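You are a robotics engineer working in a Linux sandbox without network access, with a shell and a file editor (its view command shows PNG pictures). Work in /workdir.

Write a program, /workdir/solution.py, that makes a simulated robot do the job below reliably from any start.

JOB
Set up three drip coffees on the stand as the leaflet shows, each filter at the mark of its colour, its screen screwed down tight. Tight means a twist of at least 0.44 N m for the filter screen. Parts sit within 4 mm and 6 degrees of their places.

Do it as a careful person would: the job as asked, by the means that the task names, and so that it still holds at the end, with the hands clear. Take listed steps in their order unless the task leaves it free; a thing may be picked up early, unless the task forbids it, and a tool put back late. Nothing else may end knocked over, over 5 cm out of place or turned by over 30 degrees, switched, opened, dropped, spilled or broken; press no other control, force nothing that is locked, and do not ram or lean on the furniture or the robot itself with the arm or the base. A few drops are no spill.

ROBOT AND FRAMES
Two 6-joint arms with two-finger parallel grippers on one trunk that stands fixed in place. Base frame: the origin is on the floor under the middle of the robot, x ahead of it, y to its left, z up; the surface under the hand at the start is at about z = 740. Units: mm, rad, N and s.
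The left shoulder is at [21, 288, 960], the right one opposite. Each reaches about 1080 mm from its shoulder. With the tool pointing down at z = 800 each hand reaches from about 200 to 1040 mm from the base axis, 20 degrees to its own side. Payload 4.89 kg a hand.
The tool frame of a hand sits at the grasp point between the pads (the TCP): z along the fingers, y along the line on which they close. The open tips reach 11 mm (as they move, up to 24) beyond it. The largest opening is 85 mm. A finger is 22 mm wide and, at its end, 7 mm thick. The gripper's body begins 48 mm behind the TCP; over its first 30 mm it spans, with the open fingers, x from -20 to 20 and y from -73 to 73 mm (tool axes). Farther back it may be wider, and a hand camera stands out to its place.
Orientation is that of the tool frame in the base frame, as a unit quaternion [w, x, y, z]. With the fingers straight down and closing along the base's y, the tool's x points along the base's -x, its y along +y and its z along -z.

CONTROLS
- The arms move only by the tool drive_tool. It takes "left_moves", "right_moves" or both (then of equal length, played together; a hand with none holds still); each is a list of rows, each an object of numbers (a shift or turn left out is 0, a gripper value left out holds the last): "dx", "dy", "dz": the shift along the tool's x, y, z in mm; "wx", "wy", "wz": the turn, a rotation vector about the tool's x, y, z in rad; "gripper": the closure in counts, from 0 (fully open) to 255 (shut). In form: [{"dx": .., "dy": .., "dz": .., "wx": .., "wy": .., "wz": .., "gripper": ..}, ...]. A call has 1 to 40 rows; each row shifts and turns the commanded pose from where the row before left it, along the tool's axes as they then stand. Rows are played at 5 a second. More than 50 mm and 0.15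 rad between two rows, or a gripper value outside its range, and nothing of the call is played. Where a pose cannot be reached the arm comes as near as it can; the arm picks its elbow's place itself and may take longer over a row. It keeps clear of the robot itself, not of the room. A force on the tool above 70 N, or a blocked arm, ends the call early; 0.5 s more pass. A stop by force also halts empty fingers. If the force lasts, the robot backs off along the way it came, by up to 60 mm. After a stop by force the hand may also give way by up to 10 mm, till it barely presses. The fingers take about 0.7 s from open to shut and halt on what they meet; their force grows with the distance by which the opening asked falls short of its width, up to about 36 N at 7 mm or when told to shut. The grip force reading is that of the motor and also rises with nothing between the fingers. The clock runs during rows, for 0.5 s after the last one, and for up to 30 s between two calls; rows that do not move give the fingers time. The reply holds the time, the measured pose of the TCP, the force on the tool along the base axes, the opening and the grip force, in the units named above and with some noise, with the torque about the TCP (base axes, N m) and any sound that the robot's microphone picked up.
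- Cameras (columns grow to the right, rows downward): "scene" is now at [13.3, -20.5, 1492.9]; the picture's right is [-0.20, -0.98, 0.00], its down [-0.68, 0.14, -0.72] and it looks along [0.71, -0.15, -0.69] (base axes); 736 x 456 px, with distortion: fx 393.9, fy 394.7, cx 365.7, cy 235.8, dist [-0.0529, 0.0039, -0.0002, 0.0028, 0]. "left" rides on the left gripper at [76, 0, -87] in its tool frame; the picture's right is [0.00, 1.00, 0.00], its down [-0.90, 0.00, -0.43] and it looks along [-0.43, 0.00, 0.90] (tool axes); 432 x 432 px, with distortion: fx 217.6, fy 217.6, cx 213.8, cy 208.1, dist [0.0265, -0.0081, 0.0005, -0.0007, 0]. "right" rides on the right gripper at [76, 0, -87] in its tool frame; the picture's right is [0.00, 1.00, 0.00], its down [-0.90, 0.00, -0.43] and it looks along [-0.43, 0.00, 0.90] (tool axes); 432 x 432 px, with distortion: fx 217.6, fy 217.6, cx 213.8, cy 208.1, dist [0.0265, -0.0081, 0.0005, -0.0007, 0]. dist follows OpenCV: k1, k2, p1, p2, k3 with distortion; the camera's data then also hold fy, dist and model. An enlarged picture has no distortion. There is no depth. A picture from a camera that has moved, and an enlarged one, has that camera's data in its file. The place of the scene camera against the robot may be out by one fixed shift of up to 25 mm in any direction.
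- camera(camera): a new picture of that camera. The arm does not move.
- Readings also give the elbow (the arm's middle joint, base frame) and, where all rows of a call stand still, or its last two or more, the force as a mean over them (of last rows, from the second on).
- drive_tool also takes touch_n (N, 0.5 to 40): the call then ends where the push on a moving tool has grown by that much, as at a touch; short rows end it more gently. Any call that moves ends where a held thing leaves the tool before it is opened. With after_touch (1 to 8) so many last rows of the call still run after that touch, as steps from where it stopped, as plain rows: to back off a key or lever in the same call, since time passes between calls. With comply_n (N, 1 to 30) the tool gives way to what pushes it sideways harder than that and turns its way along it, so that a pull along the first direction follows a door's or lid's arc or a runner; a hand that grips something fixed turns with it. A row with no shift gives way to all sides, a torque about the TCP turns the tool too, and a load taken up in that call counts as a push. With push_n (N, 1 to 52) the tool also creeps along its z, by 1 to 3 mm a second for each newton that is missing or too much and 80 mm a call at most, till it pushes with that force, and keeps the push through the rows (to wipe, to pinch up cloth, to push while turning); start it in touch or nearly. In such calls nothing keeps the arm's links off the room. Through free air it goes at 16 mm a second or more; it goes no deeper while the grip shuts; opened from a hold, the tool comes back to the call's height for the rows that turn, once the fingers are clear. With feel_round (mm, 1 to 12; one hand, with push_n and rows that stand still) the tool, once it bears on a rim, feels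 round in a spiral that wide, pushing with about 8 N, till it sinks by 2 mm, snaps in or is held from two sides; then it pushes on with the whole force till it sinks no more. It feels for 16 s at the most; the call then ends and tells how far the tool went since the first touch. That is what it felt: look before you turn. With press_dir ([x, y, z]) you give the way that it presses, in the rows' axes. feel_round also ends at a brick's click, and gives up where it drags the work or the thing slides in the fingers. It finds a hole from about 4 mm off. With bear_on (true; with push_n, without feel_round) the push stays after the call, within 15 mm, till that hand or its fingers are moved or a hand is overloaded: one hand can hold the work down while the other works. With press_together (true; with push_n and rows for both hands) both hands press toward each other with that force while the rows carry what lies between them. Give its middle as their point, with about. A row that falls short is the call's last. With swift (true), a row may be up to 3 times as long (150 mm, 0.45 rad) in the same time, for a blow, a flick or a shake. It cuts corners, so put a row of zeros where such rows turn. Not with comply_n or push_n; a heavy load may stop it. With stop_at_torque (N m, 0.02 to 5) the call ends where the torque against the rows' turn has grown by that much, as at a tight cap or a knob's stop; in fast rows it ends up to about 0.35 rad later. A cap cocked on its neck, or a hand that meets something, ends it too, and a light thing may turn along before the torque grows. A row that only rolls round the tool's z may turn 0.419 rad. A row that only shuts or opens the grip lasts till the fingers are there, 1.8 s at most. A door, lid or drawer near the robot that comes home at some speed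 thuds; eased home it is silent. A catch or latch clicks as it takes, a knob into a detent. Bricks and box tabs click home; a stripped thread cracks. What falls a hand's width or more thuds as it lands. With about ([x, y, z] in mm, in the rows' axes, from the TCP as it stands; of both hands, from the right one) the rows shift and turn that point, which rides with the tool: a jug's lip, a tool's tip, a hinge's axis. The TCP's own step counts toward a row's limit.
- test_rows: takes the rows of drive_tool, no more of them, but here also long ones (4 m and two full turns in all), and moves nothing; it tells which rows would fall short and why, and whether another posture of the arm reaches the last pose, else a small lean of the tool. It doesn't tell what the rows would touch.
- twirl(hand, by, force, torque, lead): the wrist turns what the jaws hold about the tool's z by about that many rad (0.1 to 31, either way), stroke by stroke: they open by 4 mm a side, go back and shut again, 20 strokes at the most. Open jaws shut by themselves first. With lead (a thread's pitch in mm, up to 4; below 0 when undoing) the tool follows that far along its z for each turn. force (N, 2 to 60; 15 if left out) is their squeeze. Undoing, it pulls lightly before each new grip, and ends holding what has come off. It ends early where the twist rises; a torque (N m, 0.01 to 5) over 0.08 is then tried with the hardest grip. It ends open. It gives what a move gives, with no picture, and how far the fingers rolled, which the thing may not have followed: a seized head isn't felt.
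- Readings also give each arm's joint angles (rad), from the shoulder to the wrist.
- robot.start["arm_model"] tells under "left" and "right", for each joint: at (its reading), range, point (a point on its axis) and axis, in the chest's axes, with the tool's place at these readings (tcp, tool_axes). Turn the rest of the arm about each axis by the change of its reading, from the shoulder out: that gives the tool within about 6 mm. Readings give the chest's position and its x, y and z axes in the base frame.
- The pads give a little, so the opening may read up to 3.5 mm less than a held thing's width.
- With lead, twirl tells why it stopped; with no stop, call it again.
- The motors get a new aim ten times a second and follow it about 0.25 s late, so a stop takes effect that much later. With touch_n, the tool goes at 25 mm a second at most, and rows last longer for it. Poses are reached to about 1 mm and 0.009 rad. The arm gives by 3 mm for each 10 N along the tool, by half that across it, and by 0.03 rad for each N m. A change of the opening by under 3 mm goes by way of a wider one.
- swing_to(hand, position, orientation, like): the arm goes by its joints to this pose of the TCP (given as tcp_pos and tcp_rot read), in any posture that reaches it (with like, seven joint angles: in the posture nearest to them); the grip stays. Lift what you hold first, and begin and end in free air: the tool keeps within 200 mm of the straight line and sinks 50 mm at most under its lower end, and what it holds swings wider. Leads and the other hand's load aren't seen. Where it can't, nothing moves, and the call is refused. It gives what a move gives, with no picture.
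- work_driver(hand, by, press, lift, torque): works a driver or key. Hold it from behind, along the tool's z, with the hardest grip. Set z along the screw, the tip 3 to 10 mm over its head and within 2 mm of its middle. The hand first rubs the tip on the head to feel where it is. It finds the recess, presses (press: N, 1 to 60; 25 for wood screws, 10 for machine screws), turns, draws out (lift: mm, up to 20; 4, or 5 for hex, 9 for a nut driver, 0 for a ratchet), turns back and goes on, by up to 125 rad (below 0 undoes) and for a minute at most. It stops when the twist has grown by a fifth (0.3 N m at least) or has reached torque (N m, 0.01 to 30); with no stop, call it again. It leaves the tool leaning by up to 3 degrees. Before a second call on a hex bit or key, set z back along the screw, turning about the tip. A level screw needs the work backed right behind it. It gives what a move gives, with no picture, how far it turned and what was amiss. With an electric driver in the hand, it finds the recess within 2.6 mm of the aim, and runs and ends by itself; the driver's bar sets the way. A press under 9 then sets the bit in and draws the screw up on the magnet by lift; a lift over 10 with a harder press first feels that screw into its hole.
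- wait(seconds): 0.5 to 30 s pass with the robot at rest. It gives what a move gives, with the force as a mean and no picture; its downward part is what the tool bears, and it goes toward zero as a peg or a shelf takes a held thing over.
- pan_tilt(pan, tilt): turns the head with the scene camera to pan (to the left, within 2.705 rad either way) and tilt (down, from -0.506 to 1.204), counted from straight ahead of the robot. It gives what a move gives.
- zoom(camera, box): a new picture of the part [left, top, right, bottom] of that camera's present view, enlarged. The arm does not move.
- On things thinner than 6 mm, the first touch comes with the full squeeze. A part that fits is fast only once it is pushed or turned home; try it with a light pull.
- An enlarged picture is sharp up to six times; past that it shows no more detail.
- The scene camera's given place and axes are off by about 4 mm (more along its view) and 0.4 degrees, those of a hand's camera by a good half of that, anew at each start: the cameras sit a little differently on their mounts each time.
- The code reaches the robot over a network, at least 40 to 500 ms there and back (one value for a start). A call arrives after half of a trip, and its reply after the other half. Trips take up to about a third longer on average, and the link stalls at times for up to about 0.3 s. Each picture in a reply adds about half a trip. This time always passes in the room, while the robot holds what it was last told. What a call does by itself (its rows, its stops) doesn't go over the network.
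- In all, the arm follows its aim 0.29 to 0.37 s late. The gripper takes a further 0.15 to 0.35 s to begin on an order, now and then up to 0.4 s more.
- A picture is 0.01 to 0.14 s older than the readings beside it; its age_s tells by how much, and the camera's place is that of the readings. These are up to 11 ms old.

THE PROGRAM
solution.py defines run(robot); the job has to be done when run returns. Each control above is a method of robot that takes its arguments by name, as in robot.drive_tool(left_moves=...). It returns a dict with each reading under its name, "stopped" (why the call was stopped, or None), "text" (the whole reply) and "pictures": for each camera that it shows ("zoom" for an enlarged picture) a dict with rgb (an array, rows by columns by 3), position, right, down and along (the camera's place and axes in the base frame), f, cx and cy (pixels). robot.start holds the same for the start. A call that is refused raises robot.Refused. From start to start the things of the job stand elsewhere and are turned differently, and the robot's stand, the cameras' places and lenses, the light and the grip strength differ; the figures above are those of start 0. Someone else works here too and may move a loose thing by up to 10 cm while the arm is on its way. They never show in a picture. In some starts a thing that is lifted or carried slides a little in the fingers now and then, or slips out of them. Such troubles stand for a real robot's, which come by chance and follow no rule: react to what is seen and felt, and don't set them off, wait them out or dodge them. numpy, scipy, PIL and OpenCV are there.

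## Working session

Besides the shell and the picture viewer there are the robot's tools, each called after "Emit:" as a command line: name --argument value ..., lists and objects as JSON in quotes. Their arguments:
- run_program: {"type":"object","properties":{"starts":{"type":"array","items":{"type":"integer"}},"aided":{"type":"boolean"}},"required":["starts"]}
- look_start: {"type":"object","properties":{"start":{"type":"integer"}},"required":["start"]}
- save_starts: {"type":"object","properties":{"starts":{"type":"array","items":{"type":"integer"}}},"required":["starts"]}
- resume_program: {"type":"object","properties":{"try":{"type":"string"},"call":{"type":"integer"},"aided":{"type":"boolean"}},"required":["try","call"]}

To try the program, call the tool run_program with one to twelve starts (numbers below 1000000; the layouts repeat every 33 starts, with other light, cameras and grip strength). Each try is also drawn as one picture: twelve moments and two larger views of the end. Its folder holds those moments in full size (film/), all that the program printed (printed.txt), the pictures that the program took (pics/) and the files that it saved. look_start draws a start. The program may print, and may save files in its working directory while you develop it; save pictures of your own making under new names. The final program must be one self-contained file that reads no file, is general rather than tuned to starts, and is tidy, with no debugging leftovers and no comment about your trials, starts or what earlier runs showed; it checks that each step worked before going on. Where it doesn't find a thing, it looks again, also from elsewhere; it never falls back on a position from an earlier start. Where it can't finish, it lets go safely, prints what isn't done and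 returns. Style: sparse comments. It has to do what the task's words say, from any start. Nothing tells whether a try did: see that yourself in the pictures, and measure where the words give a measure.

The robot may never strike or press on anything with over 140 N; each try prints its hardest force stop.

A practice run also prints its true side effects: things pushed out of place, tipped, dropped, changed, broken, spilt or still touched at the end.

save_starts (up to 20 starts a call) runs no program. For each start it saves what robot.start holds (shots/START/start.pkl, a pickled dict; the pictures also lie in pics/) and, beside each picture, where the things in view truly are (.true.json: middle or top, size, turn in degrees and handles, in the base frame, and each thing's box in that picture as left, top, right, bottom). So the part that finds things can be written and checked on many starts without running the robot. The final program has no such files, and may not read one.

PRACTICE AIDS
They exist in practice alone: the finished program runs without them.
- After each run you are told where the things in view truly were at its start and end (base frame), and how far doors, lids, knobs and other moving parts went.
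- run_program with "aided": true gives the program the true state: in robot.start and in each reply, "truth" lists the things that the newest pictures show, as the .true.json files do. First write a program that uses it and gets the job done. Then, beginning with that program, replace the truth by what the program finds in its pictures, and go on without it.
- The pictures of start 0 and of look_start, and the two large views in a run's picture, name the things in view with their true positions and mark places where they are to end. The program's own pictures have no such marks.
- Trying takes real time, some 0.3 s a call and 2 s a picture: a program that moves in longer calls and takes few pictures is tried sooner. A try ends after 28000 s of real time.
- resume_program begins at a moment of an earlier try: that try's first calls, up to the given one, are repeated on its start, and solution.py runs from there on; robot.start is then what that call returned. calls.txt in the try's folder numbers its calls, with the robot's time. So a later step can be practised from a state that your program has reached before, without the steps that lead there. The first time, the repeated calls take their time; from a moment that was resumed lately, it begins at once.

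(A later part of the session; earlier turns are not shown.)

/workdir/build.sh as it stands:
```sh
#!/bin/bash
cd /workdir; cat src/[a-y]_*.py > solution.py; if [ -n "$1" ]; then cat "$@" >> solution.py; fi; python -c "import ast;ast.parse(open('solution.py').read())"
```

```bash
cd /workdir && sed -n 1,420p src/f_job.py
```

```text
# ---------------------------------------------------------------- the job

SURE = 0.42
CERTAIN = 0.56
TIPS = np.array([0, 0, 20.0])
PUSH = 62.0
TIGHT, AMPLY_TIGHT = 0.47, 0.6


class Job:
    def __init__(self, robot):
        self.room, self.head = Room(), Head(robot)
        readings = dict(robot.start)
        self.hands = {side: Hand(robot, side, readings) for side in SIDES}
        self.phantoms, self.twists, self.tried = [], ([], [], []), ([], [], [])
        self.begun, self.stand_moves, self.setbacks = False, 0, 0

    # ---- getting about

    def travel(self, hand, position, rotation, skip=(), alone=True):
        other = next(other for other in self.hands.values() if other is not hand)
        if alone:
            self.park(other)
        with self.room.minding(arm_balls(other.side, other.position, other.rotation, other.balls())):
            path = self.room.route(hand.side, (hand.position, hand.rotation), (position, rotation), hand.balls(), skip)
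        if path is None:
            raise NoWay(f'no free way for the {hand.side} hand')
        if stopped := hand.follow(*path):
            raise Trouble(stopped)
        if norm(hand.position - position) > 4 or norm(turn_vector(rotation @ hand.rotation.T)) > 0.02:
            hand.glide(position, rotation)
        if norm(hand.position - position) > 8:
            raise Trouble(f'the {hand.side} hand did not get there')

    def park(self, hand):
        place = PARKED[hand.side]
        if norm(hand.position - place) < 15:
            return
        if self.room.table is None:
            return hand.glide(place, tool(np.pi), 40)
        for _ in range(4):
            with suppress(NoWay):
                return self.travel(hand, place, tool(np.pi), alone=False)
            if hand.position[2] < 1050:
                hand.glide(hand.position + 60 * UP - 30 * hand.rotation[:, 2])
        hand.swing_home()

    def viewpoint(self, hand, point, distance, roll=None):
        """(cost, position, rotation) of the best pose from which a hand's camera looks at a point."""
        rotations = np.concatenate([tool(HEADINGS, lean) for lean in LEANS[:6]])
        positions = point - rotations @ (CAMERA + distance * CAMERA_AXES[:, 2])
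        spare, rolls, gap = self.room.judge(hand.side, positions, rotations, hand.balls())
        costs = strain(spare, rolls, gap - 15) + 6 * np.repeat(LEANS[:6], len(HEADINGS))
        best = np.argmin(costs if roll is None else costs + 8 * np.abs(rolls - roll))
        return costs[best], positions[best], rotations[best]

    def go_and_look(self, point, distance, roll=None):
        """Brings the handier hand's camera to look at a point; gives that hand, or None."""
        views = {hand: self.viewpoint(hand, point, distance, roll) for hand in self.hands.values()}
        for hand, (cost, position, rotation) in sorted(views.items(), key=lambda item: item[1][0]):
            if cost < NEVER:
                with suppress(NoWay):
                    self.travel(hand, position, rotation)
                    return hand
        return None

    # ---- seeing

    def survey(self):
        """Finds the stand, the furniture and the loose parts with the head camera."""
        for hand in self.hands.values():
            self.park(hand)
        room, (wide, *thirds) = self.room, self.head.overview()
        xs, ys, height = np.arange(560, 1100, 8), np.arange(-700, 500, 8), TABLE + 12
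        for picture in thirds[1], thirds[0], thirds[2]:
            score, stand = find_rigid(picture, STAND, xs, ys[picture.shows(grid([830], ys, [height]), 30)], height,
                                      np.arange(0, 360, 5), 6.0, FLAT + (0, 0, 15 * (room.stand is None), 0, 0, 0))
            if score > SURE:
                break
        if room.stand is None:
            if score < SURE:
                raise Trouble('the stand is not to be seen')
            self.head.correct((height - stand[2]) * UP)
            room.stand = np.r_[stand[:2], height, stand[3:]]
            self.read_marks(picture)
            room.table = find_rigid(wide, TABLE_TOP, np.arange(500, 760, 6), np.arange(-350, 150, 6), TABLE,
                                    np.arange(-6, 7, 1.5), 6.0)[1]
        elif score > SURE and norm(room.wells(stand) - room.wells()).max() > 8:
            room.move_stand(stand)
        room.leaflet = find_rigid(wide, LEAFLET, np.arange(850, 1250, 10), np.arange(-500, 300, 10), TABLE,
                                  np.arange(-42, 43, 3), 8.0)[1]
        boards = [find_rigid(wide, BOARD, xs, room.table[1] + side * np.arange(80, 480, 8), TABLE + 4,
                             np.arange(-45, 46, 3), 7.0) for side in (1, -1)]
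        room.boards = [pose for score, pose in boards if score > 0.3]
        self.note_parts(thirds, room.table[:2] + (340, 0), 800)
        if self.begun:
            self.hunt(self.head, thirds, room.table[:2] + (340, 0), 800)

    def read_marks(self, picture):
        stand = self.room.stand
        u, v = np.int32(picture.project(stand[:3] + np.array(MARKS) @ spin(stand[5]).T) + 0.5).T
        shares = picture.paints[:len(COLOURS), v, u].mean(1).T
        self.room.marks = [COLOURS[i] for i in linear_sum_assignment(-shares)[1]]

    def missing(self):
        """(shape, colour) of each part that has no known place."""
        wanted = [(shape, colour if shape in TINTED else 'tint') for shape in STEPS for colour in COLOURS]
        for part in self.room.parts + [hand.part for hand in self.hands.values() if hand.part]:
            wanted.remove(part.kind)
        return wanted

    def note_parts(self, pictures, centre, radius):
        """Looks for parts that stand round a point of the table, and brings their places up to date."""
        room = self.room
        area = room.area(4, centre, radius)
        area = area[room.off_stand(area) > 5]
        near = [part for part in room.loose() if part.resting and norm(part.pose[:2] - centre) < radius + 110]
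        new = [] if self.begun else self.missing()
        wanted = [part.kind for part in near] + new
        sights = [(score, Part(*kind, pose)) for picture in pictures for kind in dict.fromkeys(wanted)
                  for score, pose in find_parts(picture, *kind, area) if score > SURE]
        seen, others = [], [part for part in room.parts if part not in near]
        for _, part in sorted(sights, key=lambda sight: -sight[0]):
            if part.kind in wanted and not any(part.overlaps(other) for other in seen + others):
                wanted.remove(part.kind)
                seen.append(part)
        for kind in dict.fromkeys(part.kind for part in seen):
            known, found = ([part for part in parts if part.kind == kind] for parts in (near, seen))
            cost = np.array([[min(norm(part.pose[:2] - other.pose[:2]), 300) for other in known]
                             + [130] * new.count(kind) for part in found])
            for i, j in zip(*linear_sum_assignment(cost)):
                if j >= len(known):
                    room.parts.append(found[i])
                elif cost[i, j] < 130:
                    known[j].pose = found[i].pose

    def locate(self, camera, kind, pose):
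        """(score, pose) of a part that lies any way up near a pose, from a closer look."""
        picture = camera.close_up(kind[0], pose, 30)
        return best_of(find_fallen(picture, *kind, self.room.supports(4, pose[:2], 36), 1, 10))

    def hunt(self, camera, pictures, centre, radius):
        """Looks for missing parts that may lie any way up, also on the stand."""
        room = self.room
        supports = room.supports(6, centre, radius)
        fingers = np.concatenate([place_balls(hand.balls()[hand.balls()[:, 3] < 10], hand.position, hand.rotation)
                                  for hand in self.hands.values()])
        for kind in self.missing():
            def rate(score, pose):
                if (pose is None or camera.hidden(pose[:3], fingers)
                        or any(Part(*kind, pose).overlaps(other) for other in room.parts)):
                    return -1
                return score - 0.15 * sum(norm(pose[:3] - spot) < 25 for spot in self.phantoms)

            leads = [lead for picture in pictures for lead in find_fallen(picture, *kind, supports, 12, 2)]
            leads = [lead for lead in sorted(leads, key=lambda lead: -rate(*lead))[:5] if rate(*lead) > 0.2]
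            score, pose = best_of((rate(*sight), sight[1]) for sight in
                                  (self.locate(camera, kind, pose) for _, pose in leads))
            if score > max(SURE, CERTAIN - 0.05 * (self.setbacks - 1)):
                room.parts.append(Part(*kind, pose))
                self.adopt(room.parts[-1])

    def adopt(self, part):
        """A part that has come down right on its seat counts as set."""
        for well in self.room.open_wells(part):
            seat = self.room.seat(part.shape, well)
            if norm(part.pose[:3] - seat[:3]) < 14 and norm(part.pose[3:]) < 0.3 and self.setbacks < 4:
                part.pose, part.well = seat, well

    def search(self):
        """Looks over the table with the hand cameras for parts that the head does not see."""
        room = self.room
        for point in [room.stand[:3], *(room.table[:3] + grid([150, 430], [-420, -140, 140, 420], [20]))]:
            hand = self.go_and_look(point, 340) if self.missing() else None
            if hand:
                pictures = [hand.picture(point, 230)]
                self.note_parts(pictures, point[:2], 230)
                if self.begun:
                    self.hunt(hand, pictures, point[:2], 230)

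    def calibrate(self):
        """Each hand looks at the stand from several sides; that also shows how far off the head camera is."""
        room, stands = self.room, []
        for hand in self.hands.values():
            pictures = []
            for roll, distance in ((0, 330), (1.3, 230), (2.6, 330), (-1.5, 260)):
                cost, position, rotation = self.viewpoint(hand, room.stand[:3], distance, roll)
                if cost < NEVER:
                    with suppress(NoWay):
                        self.travel(hand, position, rotation)
                        pictures.append(hand.picture(room.stand[:3], 165))
            hand.mount, stand = calibrate(pictures, room.stand)
            stands.append(stand)
        stand = np.r_[np.mean(stands, 0)[:5], stands[0][5]]
        shift = stand[:3] - room.stand[:3]
        self.head.correct(shift)
        room.stand = stand
        for pose in [room.table, room.leaflet] + room.boards + [part.pose for part in room.parts]:
            pose[:3] += shift

    def confirm(self, hand, part):
        """Measures a loose part from close by, and forgets it if it is not there."""
        picture = hand.close_up(part.shape, part.pose)
        score, pose = refine(picture, part, part.pose, LOOSE)
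        level, upright = refine(picture, part, pose_of(pose[:3]), LEVEL)
        if level > score - 0.02 and not part.fallen:
            score, pose = level, upright
        if score < CERTAIN:
            other, elsewhere = self.locate(hand, part.kind, part.pose)
            score, pose = best_of([(score, pose), (other - 0.06, elsewhere)])
        if score < SURE:
            self.room.parts.remove(part)
            self.phantoms.append(part.pose[:3])
            raise Trouble(f'the {part} is not where it was')
        part.pose = pose

    def seated(self, hand, part, leeway):
        """Tells whether a part of a stack is seen level on its seat, and notes just where."""
        filled = part.shape is CUP and len(self.room.stack(part.well)) > 3
        model, seat = Part(CUP_WITH_SCREEN, part.colour, part.pose) if filled else part, part.pose
        picture = hand.close_up(part.shape, seat)
        level, upright = refine(picture, model, seat, STANDING)
        if level < max(0.25, refine(picture, model, seat, LOOSE)[0] - 0.12) or norm(upright[:2] - seat[:2]) > leeway:
            return False
        part.pose = pose_of(np.r_[upright[:2], seat[2]])
        return True

    def review(self):
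        """Looks at the top of each stack. A part that sits right from none of three sides is taken for loose."""
        room = self.room
        for top in [stack[-1] for stack in map(room.stack, range(3)) if stack and stack[-1].shape is not SCREEN]:
            doubts = 0
            for roll in (None, 1.5, -1.5):
                hand = self.go_and_look(top.pose[:3], 200, roll)
                if hand and self.seated(hand, top, 4):
                    break
                doubts += bool(hand)
            if doubts == 3:
                top.well = None
                self.confirm(hand, top)
                raise Trouble(f'the {top} does not sit right')

    def sight_stand(self, hand, x, reach, colour='tint'):
        """Measures the stand by the piece of it that is near a place along its length."""
        stand = self.room.stand
        picture = hand.picture(stand[:3] + spin(stand[5]) @ (x, 0, 12), reach + 25)
        near = np.arange(-12, 13, 3)
        poses = stand + grid(near, near, [0], [0], [0], [-0.04, 0, 0.04])
        score, pose = picture.best_fit(STAND.piece(x, reach), poses, stand, SHIFTED, colour)
        if score < 0.3:
            raise Trouble('the stand is not where it was')
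        self.room.move_stand(pose)

    # ---- taking and setting down

    def pick(self, hand, part, grip, heading):
        """Takes a part and lifts it. Gives False if a closer look calls for another plan."""
        room = self.room
        planned, rotation = grip.taking(part.pose, heading)
        hand.open(grip.opening)
        self.travel(hand, planned - BACK * rotation[:, 2], rotation)
        if part.resting:
            self.note_parts([hand.picture(part.pose[:3], 170)], part.pose[:2], 150)
        if norm(grip.taking(part.pose, heading)[0] - planned) > 30:
            return False
        self.confirm(hand, part)
        position, rotation = grip.taking(part.pose, heading)
        stops = position - np.outer((0, BACK / 2, BACK), rotation[:, 2])
        spare, _, gap = room.judge(hand.side, stops, np.array([rotation] * 3), hand_balls(grip.opening), [part])
        if spare.min() < 2 or gap.min() < 2 or norm(stops[-1] - hand.position) > 45:
            return False
        above = position - grip.approach * rotation[:, 2]
        hand.glide(above, rotation)
        if grip.opening - grip.width < 10:
            hand.aim(np.zeros(3), above)
        if hand.feel(hand.position + (position - above), 4) or not hand.close(grip.width):
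            hand.open(grip.opening)
            hand.back_off()
            raise Trouble(f'the fingers missed the {part}')
        room.parts.remove(part)
        middle = (part.pose[:3] - hand.position) @ hand.rotation
        hand.part, hand.grip = part, grip
        hand.held = middle * (1, 0, 1), unit(axis_of(part.pose) @ hand.rotation * (1, 0, 1))
        hand.glide(hand.position + 30 * UP, step=12)
        hand.check_hold()
        return True

    @staticmethod
    def inspect(hand):
        """Sees how the part sits in the fingers. One that has turned there has to be set down and taken anew."""
        part, position, rotation = hand.part, hand.position, hand.rotation
        expected = pose_of(position + rotation @ hand.held[0], rotation @ hand.held[1])
        pinch = position + (tip_length(hand.span) - 7) * rotation[:, 2]
        score, pose = find_held(hand.close_up(part.shape, expected), part, expected, pinch, rotation[:, 1])
        if score > 0.35:
            hand.held = (pose[:3] - position) @ rotation, axis_of(pose) @ rotation
        middle, axis = hand.held
        lean = np.arctan2(axis[0], -axis[2])
        if abs(lean - hand.grip.lean) > 0.25:
            hand.grip = Grip(part.shape, lean, True, middle)
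            raise Trouble(f'the {part} has turned in the fingers')

    def lower(self, hand, target, rim, leeway):
        """Brings the held part's foot level down on a target, past a rim so high above it; tells if it got there."""
        self.inspect(hand)
        foot, rotation = hand.foot(), swing(hand.rotation @ hand.held[1], UP) @ hand.rotation

        def height():
            return (hand.position + hand.rotation @ foot - target)[2]

        start = target + (rim + 3) * UP - rotation @ foot
        hand.glide(start, rotation, 12)
        hand.aim(foot, target)
        touched = rim > 8 and hand.feel(hand.position + (8.5 - height()) * UP)
        if not touched:
            hand.aim(foot, target)
            touched = hand.feel(hand.position - (height() + leeway + 3) * UP, 3, step=1.6)
        hand.check_hold()
        if touched and height() < leeway:
            return True
        hand.glide(start + 10 * UP, step=12)
        return False

    def place(self, hand, heading, goal, well=None):
        """Sets the held part down at a pose: on a well's stack, or on a free spot."""
        room, part, grip = self.room, hand.part, hand.grip
        position, rotation = grip.setting(goal, heading)
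        self.travel(hand, position + spin(heading) @ grip.lookout, rotation)
        if not grip.broad:
            self.inspect(hand)
        stack = [] if well is None else room.stack(well)
        if well is None:
            self.note_parts([hand.picture(goal[:3], 150)], goal[:2], 130)
            if any(norm(other.pose[:2] - goal[:2]) < other.shape.radius + part.shape.radius + 10
                   for other in room.parts):
                raise Trouble('the free spot is taken')
        elif not stack:
            self.sight_stand(hand, WELLS[well, 0], 70, room.marks[well])
        elif not self.seated(hand, stack[:3][-1], 9) and not self.setbacks:
            raise Trouble(f'the seat of the {part} is not where it was')
        goal = goal if well is None else room.seat(part.shape, well)
        target = goal[:3] - part.shape.height / 2 * UP
        tops = [under.pose[2] + under.shape.height / 2 for under in stack]
        rim = 3 if well is None else max(tops + [TABLE + 24]) - target[2]
        self.travel(hand, grip.setting(goal, heading)[0] + (rim + 15) * UP, rotation)
        if grip.broad:
            hand.feel(hand.position - 30 * UP, 3)
        elif not any(self.lower(hand, target + nudge, rim, 9 if well is None else 1.8)
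                     for nudge in np.r_[np.zeros((2, 3)), ring(1.0, 0, 4)]):
            raise Trouble(f'the {part} does not go home')
        part.pose, part.well = goal.copy(), well
        room.parts.append(part)
        hand.open(min(85, hand.span + 10))
        hand.back_off()
        if well is None:
            self.confirm(hand, part)
        elif part.shape is not SCREEN and not self.seated(hand, part, 3.5):
            raise Trouble(f'the {part} may not sit right')

    def carry(self, part, plans, goal, well=None):
        """Follows the first of the (cost, side, grip, heading, heading) plans that has a free way."""
        first = self.setbacks // 2 * 3 % len(plans)
        for _, side, grip, take, give in plans[first:] + plans[:first]:
            (p0, r0), (p1, r1) = grip.taking(part.pose, take), grip.setting(goal, give)
            if self.room.route(side, (p0 + 30 * UP, r0), (p1 + spin(give) @ grip.lookout, r1), grip.balls, [part]):
                try:
                    taken = self.pick(self.hands[side], part, grip, take)
                except NoWay:
                    continue
                if taken:
                    self.place(self.hands[side], give, goal, well)
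                return
        raise NoWay(f'no free way for the {part}')

    def costs(self, part, pose, setting, skip=()):
        choices = grips(part.shape, part.fallen)
        return {side: grip_costs(self.room, side, choices, pose, [part, *skip], setting) for side in SIDES}

    @staticmethod
    def least(costs):
        return min(cost.min() for cost, _ in costs.values())

    @staticmethod
    def plans(part, take, give):
        return sorted(((cost, side, *rest) for side in SIDES
                       for cost, *rest in transfers(grips(part.shape, part.fallen), take[side], give[side])),
                      key=lambda plan: plan[0])

    def detour(self, part, near, onward=None):
        """(cost, plans, spot) for moving a part to a free spot, from which it may have to go on."""
        take, options = self.costs(part, part.pose, False), [(NEVER, [], None)]
        for rank, spot in enumerate(free_spots(self.room, part, near)):
            first = self.plans(part, take, self.costs(part, spot, True))
            second = self.plans(part, self.costs(part, spot, False), onward) if first and onward else [(0,)]
            if first and second:
                options.append((first[0][0] + second[0][0] + 0.2 * rank, first, spot))
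        return min(options, key=lambda option: option[0])

    def make_way(self, point, works):
        """Moves aside a loose part near the point, without which the thing to be done works; tells if there is one."""
        room = self.room
        near = sorted(room.loose(), key=lambda part: norm(part.pose[:2] - point))
        for skip in [[part] for part in near[:6]] + [near[:count] for count in range(2, len(near) + 1)]:
            for part in skip if works(skip) else ():
                aside = room.table[:2] + (170, np.copysign(380, part.pose[1] - room.stand[1]))
                _, plans, spot = self.detour(part, aside)
                if plans:
                    self.carry(part, plans, spot)
                    return True
        return False

    def uncover(self, part, pose, setting, seat=()):
        """Clears the way for taking a part, or for setting it down."""
        def works(skip):
            return part not in skip and self.least(self.costs(part, pose, setting, [*seat, *skip])) < NEVER

        if not self.make_way(pose[:2], works):
            raise Trouble(f'there is no room or reach to move the {part}')
```

```bash
cd /workdir && sed -n 420,720p src/f_job.py
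```

```text
            raise Trouble(f'there is no room or reach to move the {part}')

    def put_right(self, part):
        """Stands a part that has fallen over, or lies on the stand, on a free spot."""
        near = self.room.table[0] + 130, part.pose[1]
        _, plans, spot = self.detour(part, near)
        if plans:
            return self.carry(part, plans, spot)
        hand = self.go_and_look(part.pose[:3], 200, (None, 1.5, -1.5)[self.setbacks % 3])
        if hand:
            self.confirm(hand, part)
        if self.least(self.costs(part, part.pose, False)) >= NEVER:
            self.uncover(part, part.pose, False)
        elif not self.detour(part, near)[1]:
            raise Trouble(f'the {part} cannot be stood up')

    def add_one(self, shape):
        """Brings one more part of this shape to its stack, or at least nearer to it."""
        room = self.room
        pairs = [(part, well) for part in room.loose() if part.shape is shape for well in room.open_wells(part)]
        if not pairs:
            raise Trouble(f'a {shape.name} is missing')
        takes = {part: self.costs(part, part.pose, False) for part in dict(pairs)}
        seats = [room.stack(well)[2:3] + room.stack(well)[-1:] for well in range(3)]
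        gives = {well: self.costs(part, room.seat(shape, well), True, seats[well])
                 for well, part in {well: part for part, well in pairs}.items()}

        def rank(option):
            """Far wells come first, so that no hand has to reach over a finished one."""
            plans, part, well = option
            if not plans:
                return NEVER + self.least(takes[part])
            return plans[0][0] - norm(room.wells()[well, :2] - ARM_BASE[:2] * (1, SIDES[plans[0][1]])) / 15

        plans, part, well = min(((self.plans(part, takes[part], gives[well]), part, well) for part, well in pairs),
                                key=rank)
        direct = plans[0][0] if plans else NEVER
        if direct > 20 or self.setbacks > 3:
            cost, first, spot = self.detour(part, (room.table[0] + 70, room.stand[1]), gives[well])
            if first and (cost + 2 < direct or self.setbacks > 3):
                return self.carry(part, first, spot)
        if plans:
            self.carry(part, plans, room.seat(shape, well), well)
        elif self.least(gives[well]) < NEVER:
            self.uncover(part, part.pose, False)
        else:
            self.uncover(part, room.seat(shape, well), True, seats[well])

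    # ---- the stand

    def bring_stand(self):
        """Shifts the empty stand, by the web between two wells, to where both hands can work on every well."""
        room = self.room
        for limit in (15, 19, 26):
            goal = stand_move(room, limit)
            if goal is not None:
                break
            if self.make_way(room.stand[:2], lambda skip: stand_move(room, limit, skip) is not None):
                return
        else:
            raise Trouble('there is no room to work on the stand')
        self.stand_moves += 1

        def web(stand, x, rise):
            return stand[:3] + spin(stand[5]) @ (x, 8, 21.5 + rise)

        options = []
        for side, x, quarter in product(SIDES, (-47, 47), (-np.pi / 2, np.pi / 2)):
            stops = [(web(pose, x, rise), tool(pose[5] + quarter))
                     for pose in (room.stand, goal) for rise in (16, BACK)]
            spare, roll, gap = room.judge(side, *map(np.array, zip(*stops)), hand_balls(62))
            options.append((strain(spare, roll, gap).max() + NEVER * (np.ptp(roll) > 2), side, x, quarter))
        cost, side, x, quarter = min(options)
        if cost >= NEVER:
            raise Trouble('the stand cannot be taken')
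        hand = self.hands[side]
        hand.open(62)
        self.travel(hand, web(room.stand, x, BACK), tool(room.stand[5] + quarter))
        self.sight_stand(hand, x, 100)
        hand.glide(web(room.stand, x, 16), tool(room.stand[5] + quarter))
        if not hand.feel(hand.position - 16 * UP) and hand.close(43):
            hand.glide(hand.position + 5 * UP)
            hand.move(np.r_[web(goal, x, 0)[:2], hand.position[2]], tool(goal[5] + quarter), step=4, touch_n=8)
            hand.feel(hand.position - 10 * UP, 8)
            angle = np.arctan2(hand.rotation[1, 0], hand.rotation[0, 0]) - quarter
            room.stand = np.r_[(hand.position - spin(angle) @ (x, 8, 0))[:2], room.stand[2:5], angle]
        hand.open(62)
        hand.glide(hand.position + (BACK + 30) * UP)
        self.sight_stand(hand, x, 100)

    # ---- screwing

    def tighten(self, well):
        """One hand holds the cup while the other screws the screen down."""
        room = self.room
        plan = screwing_plan(room, well, tried=self.tried[well])
        if plan is None:
            if not self.make_way(room.wells()[well, :2], lambda skip: screwing_plan(room, well, skip) is not None):
                raise Trouble('there is no room to screw the screen down')
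            return
        _, turner, holder, (position, rotation), stroke, deep = plan
        turner, holder, ahead = self.hands[turner], self.hands[holder], rotation[:, 2]
        cup, screen = room.stack(well)[2:]
        self.tried[well].append(ahead)
        turner.open(26)
        self.travel(turner, np.r_[cup.pose[:2], KNOB_HEIGHT + 20], tool(stroke[0]), [screen])
        holder.open(70)
        self.travel(holder, position - BACK * ahead, rotation, alone=False)
        try:
            holder.glide(position - 45 * ahead, rotation)
            holder.aim(np.zeros(3), position, ahead)
            if holder.feel(position, 5) or norm(holder.position - position) > 5:
                raise Trouble(f'the {holder.side} arm does not get to the {cup}')
            if not holder.close(56):
                raise Trouble(f'the fingers missed the {cup}')
            across = unit(holder.rotation[:2, 1])
            centre = cup.pose[:2] + ((holder.position[:2] - cup.pose[:2]) @ across) * across
            self.run_down(turner, centre, stroke, deep)
            self.twists[well].append(self.wrench(turner))
            screen.pose[2] = SEATS[SCREEN] - THREAD + SCREEN.height / 2
        finally:
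            turner.ease()
            turner.open(19)
            turner.move(np.r_[turner.position[:2], KNOB_HEIGHT + 20], step=12)
            holder.open(70)
            holder.back_off()
            self.park(holder)
        self.recentre(turner, well, deep)

    def recentre(self, hand, well, heading):
        """The seats have play. Two crosswise grips on the knob bring the cup back over the middle of its well."""
        place = np.r_[self.room.wells()[well, :2], KNOB_HEIGHT + 1]
        hand.open(30)
        hand.glide(place + 12 * UP, tool(heading - 1.4))
        if not hand.feel(place):
            for angle in (heading - 1.4, heading):
                hand.glide(place, tool(angle))
                hand.aim(TIPS, place)
                hand.close(16)
                hand.open(30)
            for part in self.room.stack(well)[2:]:
                part.pose[:2] = place[:2]
        hand.glide(place + 19 * UP)

    def run_down(self, hand, centre, stroke, deep):
        """Turns the knob stroke by stroke until it resists, and ends with the fingertips on the screen's disc."""
        def heading():
            angle = np.arctan2(hand.rotation[1, 0], hand.rotation[0, 0]) - stroke.mean()
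            return stroke.mean() + (angle + np.pi) % (2 * np.pi) - np.pi

        def roll_to(goal):
            rows = int(abs(goal - heading()) / 0.4) + 1
            if reason := hand.drive([{'wz': (heading() - goal) / rows}] * rows):
                raise Trouble(reason)

        turned, stalls, count = 0.0, 0, int((stroke[0] - stroke[1]) / 0.2)
        while turned < 32 and stalls < 5:
            roll_to(stroke[0])
            hand.glide(np.r_[centre, KNOB_HEIGHT - min(1 + turned / 3.5, THREAD)], tool(stroke[0]), 8)
            hand.aim(TIPS, np.r_[centre, 0])
            if not hand.close(16):
                raise Trouble('the fingers missed the knob')
            stopped = hand.drive([{'dz': 0.5}] + [{'wz': 0.2, 'dz': 0.057}] * count, stop_at_torque=0.15)
            turned += stroke[0] - heading()
            hand.open(19 if stopped else 24)
            if stopped:
                roll_to(deep)
                hand.aim(TIPS, np.r_[centre, 0])
                hand.feel(np.r_[hand.position[:2], DISC_HEIGHT - 4], 6)
                if hand.position[2] < DISC_HEIGHT + (4 if stalls and turned > 16 else 1.8):
                    return
                hand.glide(np.r_[hand.position[:2], KNOB_HEIGHT - 2], step=10)
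                stalls += 1
        raise Trouble('the screen does not screw down')

    @staticmethod
    def wrench(hand):
        """Tightens the screen and gives the twist reached. The knob alone slips, so the tips bear on the disc too."""
        start, rotation, best = hand.position, hand.rotation, 0.0
        for attempt in range(4):
            if attempt:
                hand.glide(hand.position + 3 * UP)
                hand.glide(start + 3 * UP, rotation)
                hand.feel(start - 3 * UP, 6)
            if not hand.close(16):
                raise Trouble('the fingers missed the knob')
            twists = [0.0, 0.0]
            for row in range(25):
                lack = PUSH - hand.push()
                if best > AMPLY_TIGHT or hand.drive([{'dz': min(0.22 * lack, 7), 'wz': 0.06 * (row > 2)}]):
                    break
                twists.append(hand.read('wrist_torque')[2])
                best = max(best, np.mean(twists[-3:]))
            hand.ease()
            hand.open(19)
            if best > AMPLY_TIGHT - 0.045 * (attempt + 1):
                break
        return best

    # ---- the whole

    def advance(self):
        """Takes the next step; tells whether there was one."""
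        room = self.room
        depths = [len(room.stack(well)) for well in range(3)]
        strays = [part for part in room.loose() if part.fallen or room.off_stand(part.pose) < 0]
        unscrewed = [well for well, twists in enumerate(self.twists)
                     if depths[well] == 4 and max(twists, default=0) < TIGHT and len(twists) < 3]
        if strays:
            self.put_right(max(strays, key=lambda part: part.pose[2]))
        elif not any(depths) and self.stand_moves < 3 and not workable(room, room.stand, 19):
            self.bring_stand()
        elif unscrewed:
            self.tighten(unscrewed[0])
        elif min(depths) < len(STEPS):
            self.add_one(STEPS[min(depths)])
        else:
            return False
        return True

    def set_aside(self, hand):
        """Puts what a hand still holds on a free spot, or failing that straight down."""
        part, options = hand.part, []
        roll = posture(hand.side, hand.position, hand.rotation)[1]
        for spot in free_spots(self.room, part, hand.position[:2]):
            cost, rolls = grip_costs(self.room, hand.side, [hand.grip], spot, [], True)
            cost = cost[0] + np.abs(rolls[0] - roll)
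            options.append((cost.min(), HEADINGS[np.argmin(cost)], spot))
        for cost, heading, spot in sorted(options, key=lambda option: option[0]):
            if cost < NEVER:
                with suppress(NoWay):
                    return self.place(hand, heading, spot)
        hand.feel(np.r_[hand.position[:2], TABLE])
        hand.open(hand.grip.opening)
        hand.back_off()

    def empty_hands(self):
        for hand in self.hands.values():
            if hand.part and hand.holds():
                self.set_aside(hand)
            elif hand.part:
                hand.open(hand.grip.opening)

    def look_round(self):
        self.survey()
        if not self.begun:
            self.calibrate()
        self.search()
        self.begun = True
        self.review()

    def work(self):
        mishaps, upset = 0, True
        for _ in range(120):
            try:
                if upset:
                    self.empty_hands()
                    self.look_round()
                    upset = False
                if not self.advance():
                    return self.review()
                self.setbacks = 0
            except Exception as trouble:
                print('Trouble:', trouble)
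                mishaps, self.setbacks, upset = mishaps + 1, self.setbacks + 1, True
                if mishaps > 16 or self.setbacks > 6:
                    break
        print('Giving up.')

    def leave(self):
        for _ in range(2):
            try:
                self.empty_hands()
                for hand in self.hands.values():
                    self.park(hand)
                return
            except Exception as trouble:
                print('Trouble:', trouble)

    def report(self):
        for well, twists in enumerate(self.twists):
            twist = max(twists, default=0)
            undone = [shape.name for shape in STEPS[len(self.room.stack(well)):]]
            if twist < TIGHT:
                undone.append('screwing the screen tight')
            if undone:
                print(f'Not done at well {well + 1}:', ', '.join(undone))
            else:
                print(f'Well {well + 1} is set up, its screen tightened with {twist:.2f} N m.')


def run(robot):
    job = Job(robot)
    job.work()
    job.leave()
    job.report()
```

```bash
cd /workdir && diff src_027/f_job.py src_028/f_job.py; cat dev/selfc.py; cat dev/sim.py; cat /tmp/diag3.py; cat /tmp/ed.py
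```

```text
6a7
> TIPS = np.array([0, 0, 20.0])
352,355d352
<         if well is not None and part.shape is not SCREEN:
<             # Each seat has about a millimetre of play; it is used to keep the stack over its well.
<             off = (room.wells()[well] - target) * (1, 1, 0)
<             hand.aim(hand.foot(), target + off / max(norm(off), 1))
549a547,562
>         self.recentre(turner, well, deep)
> 
>     def recentre(self, hand, well, heading):
>         """The seats have play. Two crosswise grips on the knob bring the cup back over the middle of its well."""
>         place = np.r_[self.room.wells()[well, :2], KNOB_HEIGHT + 1]
>         hand.open(30)
>         hand.glide(place + 12 * UP, tool(heading - 1.4))
>         if not hand.feel(place):
>             for angle in (heading - 1.4, heading):
>                 hand.glide(place, tool(angle))
>                 hand.aim(TIPS, place)
>                 hand.close(16)
>                 hand.open(30)
>             for part in self.room.stack(well)[2:]:
>                 part.pose[:2] = place[:2]
>         hand.glide(place + 19 * UP)
562c575
<         tips, turned, stalls, count = np.array([0, 0, 20.0]), 0.0, 0, int((stroke[0] - stroke[1]) / 0.2)
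---
>         turned, stalls, count = 0.0, 0, int((stroke[0] - stroke[1]) / 0.2)
566c579
<             hand.aim(tips, np.r_[centre, 0])
---
>             hand.aim(TIPS, np.r_[centre, 0])
574c587
<                 hand.aim(tips, np.r_[centre, 0])
---
>                 hand.aim(TIPS, np.r_[centre, 0])
import sys; sys.path.insert(0,'/workdir/dev')
from mock import *
import re
def feats(side,p,R):
    mirror=np.array([1,SIDES[side],1]); z=R[...,2]*mirror
    wrist=p*mirror-WRIST*z-ARM_BASE
    heading=np.arctan2(wrist[...,1],wrist[...,0])-np.arcsin(134/np.maximum(norm(wrist[...,:2]),135))
    across=np.stack([-np.sin(heading),np.cos(heading),0*heading],-1)
    sp,ro,b=posture(side,p,R)
    cam=p+R@np.array([82,0,-100.])
    return dot(z,across),sp,np.degrees(ro),norm(b[...,3:,:3]-cam[...,None,:]).min(-1)
if __name__=='__main__':
  for side,p,lean,way,P,Q,t in pickle.load(open(sys.argv[1],'rb')):
    za,sp,ro,dc=feats(side,P,Q)
    bad=np.flatnonzero(sp[1:]<0); first_model=bad[0]+1 if len(bad) else None
    m=re.search(r'fall short: rows? (\d+)[^(]*\((.*)',t)
    if not m: print(side,p,lean,way,'ok' ,'za max %.2f'%np.abs(za).max(),first_model,t[:60] if 'REF' in t else ''); continue
    k=int(m[1]); 
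    print(side,p,lean,way,'row',k,'model',first_model,'za %.2f spare %.0f roll %.0f cam %.0f'%(za[k],sp[k],ro[k],dc[k]),m[2][:60])
"""Whole job in the kinematic mock with perfect sight."""
import sys; sys.path.insert(0,'/workdir/dev')
import mock
from mock import *
V=[0]
def say(*a):
    if V[0]: print(*a,flush=True)
class Bot2(Bot):
    job=None; low=[]
    def rd(s):
        d=super().rd()
        for k in SIDES: d[k+'_ft_force']=[0,0,0]; d[k+'_opening']=50
        return d
    def zoom(s,**k): s.calls+=1; return None
def setup(f):
    b=Bot2(); j=Job(b); j.room=load_room(f); j.begun=True; j.log=[]
    j.look_round=lambda:[j.park(h) for h in j.hands.values()]
    j.note_parts=lambda *a:None; j.confirm=lambda *a:None; j.seated=lambda *a:True; j.inspect=lambda *a:None; j.sight_stand=lambda *a:None
    for h in j.hands.values():
        h.picture=lambda *a:None; h.holds=lambda:True
        def feel(p,force=4,step=3.5,h=h):
            name=sys._getframe(1).f_code.co_name
            if name=='lower' and step==1.6:
                L=sys._getframe(1).f_locals; h.move(p+(L['leeway']+3)*UP); return True
            if name=='bring_stand' and force==8: h.move(p+5*UP); return True
            h.move(p); return False
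        h.feel=feel
    j.run_down=lambda h,c,st,deep:(h.glide(np.r_[c,KNOB_HEIGHT]),h.drive([{'wz':(st[0]-deep)/20}]*20),h.glide(np.r_[c,DISC_HEIGHT]))
    j.wrench=lambda *a:0.56
    for n in ('carry','bring_stand','tighten','make_way','put_right'):
        def w(*a,f=getattr(j,n),n=n):
            t=time.time()
            if n=='carry':
                p=a[1][0]; j.log.append('%s%s:%.0f'%(a[0].shape.name[:2],'*' if len(a)<4 else '',p[0])); say('carry',a[0],np.round(a[0].pose[:3]),'->',np.round(a[2][:3]),'%.1f'%p[0],p[1],np.round(np.degrees([p[2].lean,p[3],p[4]])))
            elif n=='tighten':
                p=screwing_plan(j.room,a[0]); j.log.append('T:%.0f'%(p[0] if p else -1))
            else: j.log.append(n)
            s0=j.room.stand.copy(); r=f(*a)
            if n=='bring_stand': d=j.room.stand-s0; j.log.append('(%.0f,%.0f,%.0f)'%(d[0],d[1],np.degrees(d[5])))
            return r
        setattr(j,n,w)
    return b,j
if __name__=='__main__':
    V[0]='-v' in sys.argv
    for f in [a for a in sys.argv[1:] if a[0]!='-']:
        b,j=setup(f); t=time.time()
        j.work(); j.leave(); j.report()
        print(f.split('/')[1],'%.0fs cpu, robot %.0f s'%(time.time()-t,b.rd()['t']),' '.join(j.log),flush=True)


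def run(robot):
    import pickle,re
    robot.start['pictures']={n:robot.camera(camera=n)['pictures'][n] for n in ('scene','left','right')}
    j=Job(robot); out=[]
    def rows_of(P,Q):
        shifts = apply(Q[:-1].transpose(0, 2, 1), np.diff(P, axis=0)); turns = turn_vector(Q[:-1].transpose(0, 2, 1) @ Q[1:])
        return [dict(zip(('dx', 'dy', 'dz', 'wx', 'wy', 'wz'), row)) for row in np.c_[shifts, turns].tolist()]
    for side in SIDES:
        h=j.hands[side]; m=SIDES[side]
        for p in ([740,-180*-m,875],[760,0,875],[680,100*-m,875],[800,300*-m,790],[660,0,790]):
            p=np.array(p,float); out_dir=np.arctan2(p[1]+420*m,p[0]-60)
            for lean in ((-64,-76,-82,45,58) if p[2]>800 else (38,45,58)):
                for way in (1,-1):
                    h0=out_dir+np.pi*(lean<0); L=np.radians(lean)
                    P=[h.position,(h.position+p)/2,p+100*UP]; Q=[h.rotation]
                    d=(h0-np.pi+np.pi)%(2*np.pi)-np.pi
                    if lean>0: d=min((d,d-np.copysign(2*np.pi,d)),key=lambda d:np.abs(posture(side,np.array([p]*9),tool(np.pi+np.linspace(0,d,9)))[1]).max())
                    Q+=[tool(np.pi+d/2),tool(np.pi+d)]
                    P+=[p+50*UP,p]; Q+=[tool(h0,L/2),tool(h0,L)]
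                    hs=h0+way*np.radians(np.arange(1,37)*4)
                    P=np.array(P+[p]*len(hs)); Q=np.concatenate([np.array(Q),tool(hs,L)])
                    try: t=robot.test_rows(**{side+'_moves':rows_of(P,Q)})['text']
                    except robot.Refused as e: t='REFUSED '+str(e)
                    out.append((side,p,lean,way,P,Q,t))
    pickle.dump(out,open('sweep.pkl','wb')); print(len(out))
def sub(f,a,b,n=1):
    f='/workdir/src/'+f
    s=open(f).read(); assert s.count(a)==n,(f,a,s.count(a)); open(f,'w').write(s.replace(a,b))
def between(f,a,b,new):
    f='/workdir/src/'+f
    s=open(f).read(); assert s.count(a)==1,(a,s.count(a)); i=s.index(a); j=s.index(b,i+1); open(f,'w').write(s[:i]+new+s[j:])
```

```bash
cd /workdir && export OMP_NUM_THREADS=1 OPENBLAS_NUM_THREADS=1 && ./build.sh && python dev/selfc.py runs/031_start59/sweep.pkl | grep -v ' ok ' | cut -c1-170 | head -70; ls runs/*/room.pkl | wc -l; ls runs/*/room.pkl | tr '\n' ' '
```

```text
left [ 740. -180.  875.] -64 1 row 2 model 2 za 0.00 spare -20 roll 8 cam 145 row 2: joint 3 at its end (1 is at the shoulder); short by 1
left [ 740. -180.  875.] -64 -1 row 2 model 2 za 0.00 spare -20 roll 8 cam 145 row 2: joint 3 at its end (1 is at the shoulder); short by 1
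left [ 740. -180.  875.] -76 1 row 2 model 2 za 0.00 spare -20 roll 8 cam 145 row 2: joint 3 at its end (1 is at the shoulder); short by 1
left [ 740. -180.  875.] -76 -1 row 2 model 2 za 0.00 spare -20 roll 8 cam 145 row 2: joint 3 at its end (1 is at the shoulder); short by 1
left [ 740. -180.  875.] -82 1 row 2 model 2 za 0.00 spare -20 roll 8 cam 145 row 2: joint 3 at its end (1 is at the shoulder); short by 1
left [ 740. -180.  875.] -82 -1 row 2 model 2 za 0.00 spare -20 roll 8 cam 145 row 2: joint 3 at its end (1 is at the shoulder); short by 1
left [ 740. -180.  875.] 45 1 row 2 model 2 za 0.00 spare -20 roll -172 cam 230 row 2: joint 3 at its end (1 is at the shoulder); short by 2
left [ 740. -180.  875.] 45 -1 row 2 model 2 za 0.00 spare -20 roll -172 cam 230 row 2: joint 3 at its end (1 is at the shoulder); short by 2
left [ 740. -180.  875.] 58 1 row 2 model 2 za 0.00 spare -20 roll -172 cam 230 row 2: joint 3 at its end (1 is at the shoulder); short by 2
left [ 740. -180.  875.] 58 -1 row 2 model 2 za 0.00 spare -20 roll -172 cam 230 row 2: joint 3 at its end (1 is at the shoulder); short by 2
left [760.   0. 875.] -64 1 row 21 model 31 za -0.86 spare 89 roll -55 cam 141 row 21: the arm would meet the robot's body; short by 0.0 mm
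left [760.   0. 875.] -64 -1 row 31 model 30 za 0.69 spare -26 roll 152 cam 222 row 31: joint 3 at its end (1 is at the shoulder); short by 
left [760.   0. 875.] -76 1 row 21 model 22 za -0.93 spare 15 roll -41 cam 111 row 21: the arm would meet the robot's body; short by 0.0 mm
left [760.   0. 875.] -76 -1 row 29 model 17 za 0.81 spare -22 roll 160 cam 222 row 29: joint 3 at its end (1 is at the shoulder); short by 
left [760.   0. 875.] -82 1 row 22 model 21 za -0.97 spare -23 roll -36 cam 88 row 22: the arm would meet the robot's body; short by 0.0 mm
left [760.   0. 875.] -82 -1 row 28 model 16 za 0.85 spare -22 roll 167 cam 223 row 28: joint 3 at its end (1 is at the shoulder); short by 
left [760.   0. 875.] 45 1 row 6 model 34 za 0.02 spare 254 roll -179 cam 231 row 6: joint 6 at its end (1 is at the shoulder); short by 1
left [760.   0. 875.] 45 -1 row 34 model 33 za 0.48 spare -20 roll -33 cam 141 row 34: joint 3 at its end (1 is at the shoulder); short by 
left [760.   0. 875.] 58 1 row 6 model 32 za 0.03 spare 269 roll -179 cam 231 row 6: joint 6 at its end (1 is at the shoulder); short by 1
left [760.   0. 875.] 58 -1 row 32 model 31 za 0.63 spare -27 roll -30 cam 138 row 32: joint 3 at its end (1 is at the shoulder); short by 
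left [680. 100. 875.] -64 1 row 21 model 39 za -0.86 spare 85 roll -57 cam 142 row 21: the arm would meet the robot's body; short by 0.0 mm
left [680. 100. 875.] -64 -1 row 39 model 39 za 0.34 spare -9 roll 170 cam 228 row 39: joint 3 at its end (1 is at the shoulder); short by 
left [680. 100. 875.] -76 1 row 21 model 22 za -0.94 spare 10 roll -44 cam 112 row 21: the arm would meet the robot's body; short by 0.0 mm
left [680. 100. 875.] -76 -1 row 37 model 16 za 0.45 spare -21 roll 173 cam 227 row 37: joint 3 at its end (1 is at the shoulder); short by 
left [680. 100. 875.] -82 1 row 20 model 21 za -0.94 spare 10 roll -23 cam 85 row 20: the arm would meet the robot's body; short by 0.0 mm
left [680. 100. 875.] -82 -1 row 35 model 15 za 0.55 spare -12 roll 175 cam 226 row 35: joint 3, 6 at its end (1 is at the shoulder); short 
left [680. 100. 875.] 45 1 row 7 model None za -0.02 spare 373 roll 179 cam 232 row 7: joint 6 at its end (1 is at the shoulder); short by 3
left [680. 100. 875.] 58 1 row 7 model None za -0.02 spare 388 roll 179 cam 232 row 7: joint 6 at its end (1 is at the shoulder); short by 2
left [800. 300. 790.] 38 1 row 7 model None za -0.02 spare 304 roll 178 cam 232 row 7: joint 6 at its end (1 is at the shoulder); short by 3
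left [800. 300. 790.] 45 1 row 7 model None za -0.03 spare 315 roll 178 cam 232 row 7: joint 6 at its end (1 is at the shoulder); short by 2
left [800. 300. 790.] 58 1 row 6 model 37 za 0.05 spare 323 roll -178 cam 231 row 6: joint 6 at its end (1 is at the shoulder); short by 1
left [800. 300. 790.] 58 -1 row 37 model 36 za 0.42 spare -16 roll -17 cam 137 row 37: joint 3 at its end (1 is at the shoulder); short by 
left [660.   0. 790.] 38 1 row 7 model None za -0.02 spare 322 roll 179 cam 232 row 7: joint 6 at its end (1 is at the shoulder); short by 2
left [660.   0. 790.] 45 1 row 7 model None za -0.02 spare 333 roll 179 cam 232 row 7: joint 6 at its end (1 is at the shoulder); short by 2
left [660.   0. 790.] 58 1 row 6 model 39 za 0.05 spare 340 roll -178 cam 231 row 6: joint 6 at its end (1 is at the shoulder); short by 1
left [660.   0. 790.] 58 -1 row 39 model 38 za 0.33 spare -17 roll -13 cam 138 row 39: joint 3 at its end (1 is at the shoulder); short by 
right [740. 180. 875.] -64 1 row 2 model 2 za 0.00 spare -20 roll -8 cam 145 row 2: joint 3 at its end (1 is at the shoulder); short by 2
right [740. 180. 875.] -64 -1 row 2 model 2 za 0.00 spare -20 roll -8 cam 145 row 2: joint 3 at its end (1 is at the shoulder); short by 2
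right [740. 180. 875.] -76 1 row 2 model 2 za 0.00 spare -20 roll -8 cam 145 row 2: joint 3 at its end (1 is at the shoulder); short by 2
right [740. 180. 875.] -76 -1 row 2 model 2 za 0.00 spare -20 roll -8 cam 145 row 2: joint 3 at its end (1 is at the shoulder); short by 2
right [740. 180. 875.] -82 1 row 2 model 2 za 0.00 spare -20 roll -8 cam 145 row 2: joint 3 at its end (1 is at the shoulder); short by 2
right [740. 180. 875.] -82 -1 row 2 model 2 za 0.00 spare -20 roll -8 cam 145 row 2: joint 3 at its end (1 is at the shoulder); short by 2
right [740. 180. 875.] 45 1 row 2 model 2 za 0.00 spare -20 roll 172 cam 230 row 2: joint 3 at its end (1 is at the shoulder); short by 2
right [740. 180. 875.] 45 -1 row 2 model 2 za 0.00 spare -20 roll 172 cam 230 row 2: joint 3 at its end (1 is at the shoulder); short by 2
right [740. 180. 875.] 58 1 row 2 model 2 za 0.00 spare -20 roll 172 cam 230 row 2: joint 3 at its end (1 is at the shoulder); short by 2
right [740. 180. 875.] 58 -1 row 2 model 2 za 0.00 spare -20 roll 172 cam 230 row 2: joint 3 at its end (1 is at the shoulder); short by 2
right [760.   0. 875.] -64 1 row 31 model 30 za 0.69 spare -26 roll -152 cam 222 row 31: joint 3 at its end (1 is at the shoulder); short by 
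right [760.   0. 875.] -64 -1 row 21 model 31 za -0.86 spare 89 roll 55 cam 141 row 21: the arm would meet the robot's body; short by 0.0 mm
right [760.   0. 875.] -76 1 row 29 model 17 za 0.81 spare -22 roll -160 cam 222 row 29: joint 3 at its end (1 is at the shoulder); short by 
right [760.   0. 875.] -76 -1 row 21 model 22 za -0.93 spare 15 roll 41 cam 111 row 21: the arm would meet the robot's body; short by 0.0 mm
right [760.   0. 875.] -82 1 row 28 model 16 za 0.85 spare -22 roll -167 cam 223 row 28: joint 3 at its end (1 is at the shoulder); short by 
right [760.   0. 875.] -82 -1 row 22 model 21 za -0.97 spare -23 roll 36 cam 88 row 22: the arm would meet the robot's body; short by 0.0 mm
right [760.   0. 875.] 45 1 row 34 model 33 za 0.48 spare -20 roll 33 cam 141 row 34: joint 3 at its end (1 is at the shoulder); short by 
right [760.   0. 875.] 45 -1 row 6 model 34 za 0.02 spare 254 roll 179 cam 231 row 6: joint 6 at its end (1 is at the shoulder); short by 1
right [760.   0. 875.] 58 1 row 32 model 31 za 0.63 spare -27 roll 30 cam 138 row 32: joint 3 at its end (1 is at the shoulder); short by 
right [760.   0. 875.] 58 -1 row 6 model 32 za 0.03 spare 269 roll 179 cam 231 row 6: joint 6 at its end (1 is at the shoulder); short by 1
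right [ 680. -100.  875.] -64 1 row 39 model 39 za 0.34 spare -9 roll -170 cam 228 row 39: joint 3 at its end (1 is at the shoulder); short by 
right [ 680. -100.  875.] -64 -1 row 21 model 39 za -0.86 spare 85 roll 57 cam 142 row 21: the arm would meet the robot's body; short by 0.0 mm
right [ 680. -100.  875.] -76 1 row 36 model 16 za 0.49 spare -10 roll -172 cam 227 row 36: joint 3 at its end (1 is at the shoulder); short by 
right [ 680. -100.  875.] -76 -1 row 21 model 22 za -0.94 spare 10 roll 44 cam 112 row 21: the arm would meet the robot's body; short by 0.0 mm
right [ 680. -100.  875.] -82 1 row 35 model 15 za 0.55 spare -12 roll -175 cam 226 row 35: joint 3, 6 at its end (1 is at the shoulder); short 
right [ 680. -100.  875.] -82 -1 row 20 model 21 za -0.94 spare 10 roll 23 cam 85 row 20: the arm would meet the robot's body; short by 0.0 mm
right [ 680. -100.  875.] 45 -1 row 7 model None za -0.02 spare 373 roll -179 cam 232 row 7: joint 6 at its end (1 is at the shoulder); short by 2
right [ 680. -100.  875.] 58 -1 row 7 model None za -0.02 spare 388 roll -179 cam 232 row 7: joint 6 at its end (1 is at the shoulder); short by 2
right [ 800. -300.  790.] 38 -1 row 7 model None za -0.02 spare 304 roll -178 cam 232 row 7: joint 6 at its end (1 is at the shoulder); short by 2
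right [ 800. -300.  790.] 45 -1 row 7 model None za -0.03 spare 315 roll -178 cam 232 row 7: joint 6 at its end (1 is at the shoulder); short by 2
right [ 800. -300.  790.] 58 1 row 37 model 36 za 0.42 spare -16 roll 17 cam 137 row 37: joint 3 at its end (1 is at the shoulder); short by 
right [ 800. -300.  790.] 58 -1 row 6 model 37 za 0.05 spare 323 roll 178 cam 231 row 6: joint 6 at its end (1 is at the shoulder); short by 1
right [660.   0. 790.] 38 -1 row 7 model None za -0.02 spare 322 roll -179 cam 232 row 7: joint 6 at its end (1 is at the shoulder); short by 2
right [660.   0. 790.] 45 -1 row 7 model None za -0.02 spare 333 roll -179 cam 232 row 7: joint 6 at its end (1 is at the shoulder); short by 2
73
runs/016_start3/room.pkl runs/017_start3/room.pkl runs/018_start0/room.pkl runs/018_start1/room.pkl runs/018_start10/room.pkl runs/018_start11/room.pkl runs/018_start16/room.pkl runs/018_start2/room.pkl runs/018_start4/room.pkl runs/018_start5/room.pkl runs/018_start6/room.pkl runs/018_start7/room.pkl runs/018_start8/room.pkl runs/018_start9/room.pkl runs/021_start7/room.pkl runs/021_start8/room.pkl runs/022_start10/room.pkl runs/022_start16/room.pkl runs/022_start5/room.pkl runs/023_start10/room.pkl runs/023_start13/room.pkl runs/023_start16/room.pkl runs/023_start2/room.pkl runs/023_start5/room.pkl runs/023_start7/room.pkl runs/024_start0/room.pkl runs/024_start1/room.pkl runs/024_start10/room.pkl runs/024_start12/room.pkl runs/024_start14/room.pkl runs/024_start15/room.pkl runs/024_start16/room.pkl runs/024_start17/room.pkl runs/024_start18/room.pkl runs/024_start19/room.pkl runs/024_start2/room.pkl runs/024_start7/room.pkl runs/025_start11/room.pkl runs/025_start13/room.pkl runs/025_start3/room.pkl runs/025_start33/room.pkl runs/025_start35/room.pkl runs/025_start4/room.pkl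 runs/025_start40/room.pkl runs/025_start43/room.pkl runs/025_start5/room.pkl runs/025_start6/room.pkl runs/025_start8/room.pkl runs/025_start9/room.pkl runs/026_start34/room.pkl runs/026_start36/room.pkl runs/026_start37/room.pkl runs/026_start38/room.pkl runs/026_start39/room.pkl runs/026_start41/room.pkl runs/026_start45/room.pkl runs/026_start47/room.pkl runs/026_start48/room.pkl runs/026_start50/room.pkl runs/026_start51/room.pkl runs/026_start52/room.pkl runs/028_start31/room.pkl runs/028_start53/room.pkl runs/028_start54/room.pkl runs/028_start55/room.pkl runs/028_start56/room.pkl runs/028_start57/room.pkl runs/028_start58/room.pkl runs/028_start59/room.pkl runs/028_start60/room.pkl runs/028_start61/room.pkl runs/028_start62/room.pkl runs/028_start63/room.pkl 
```

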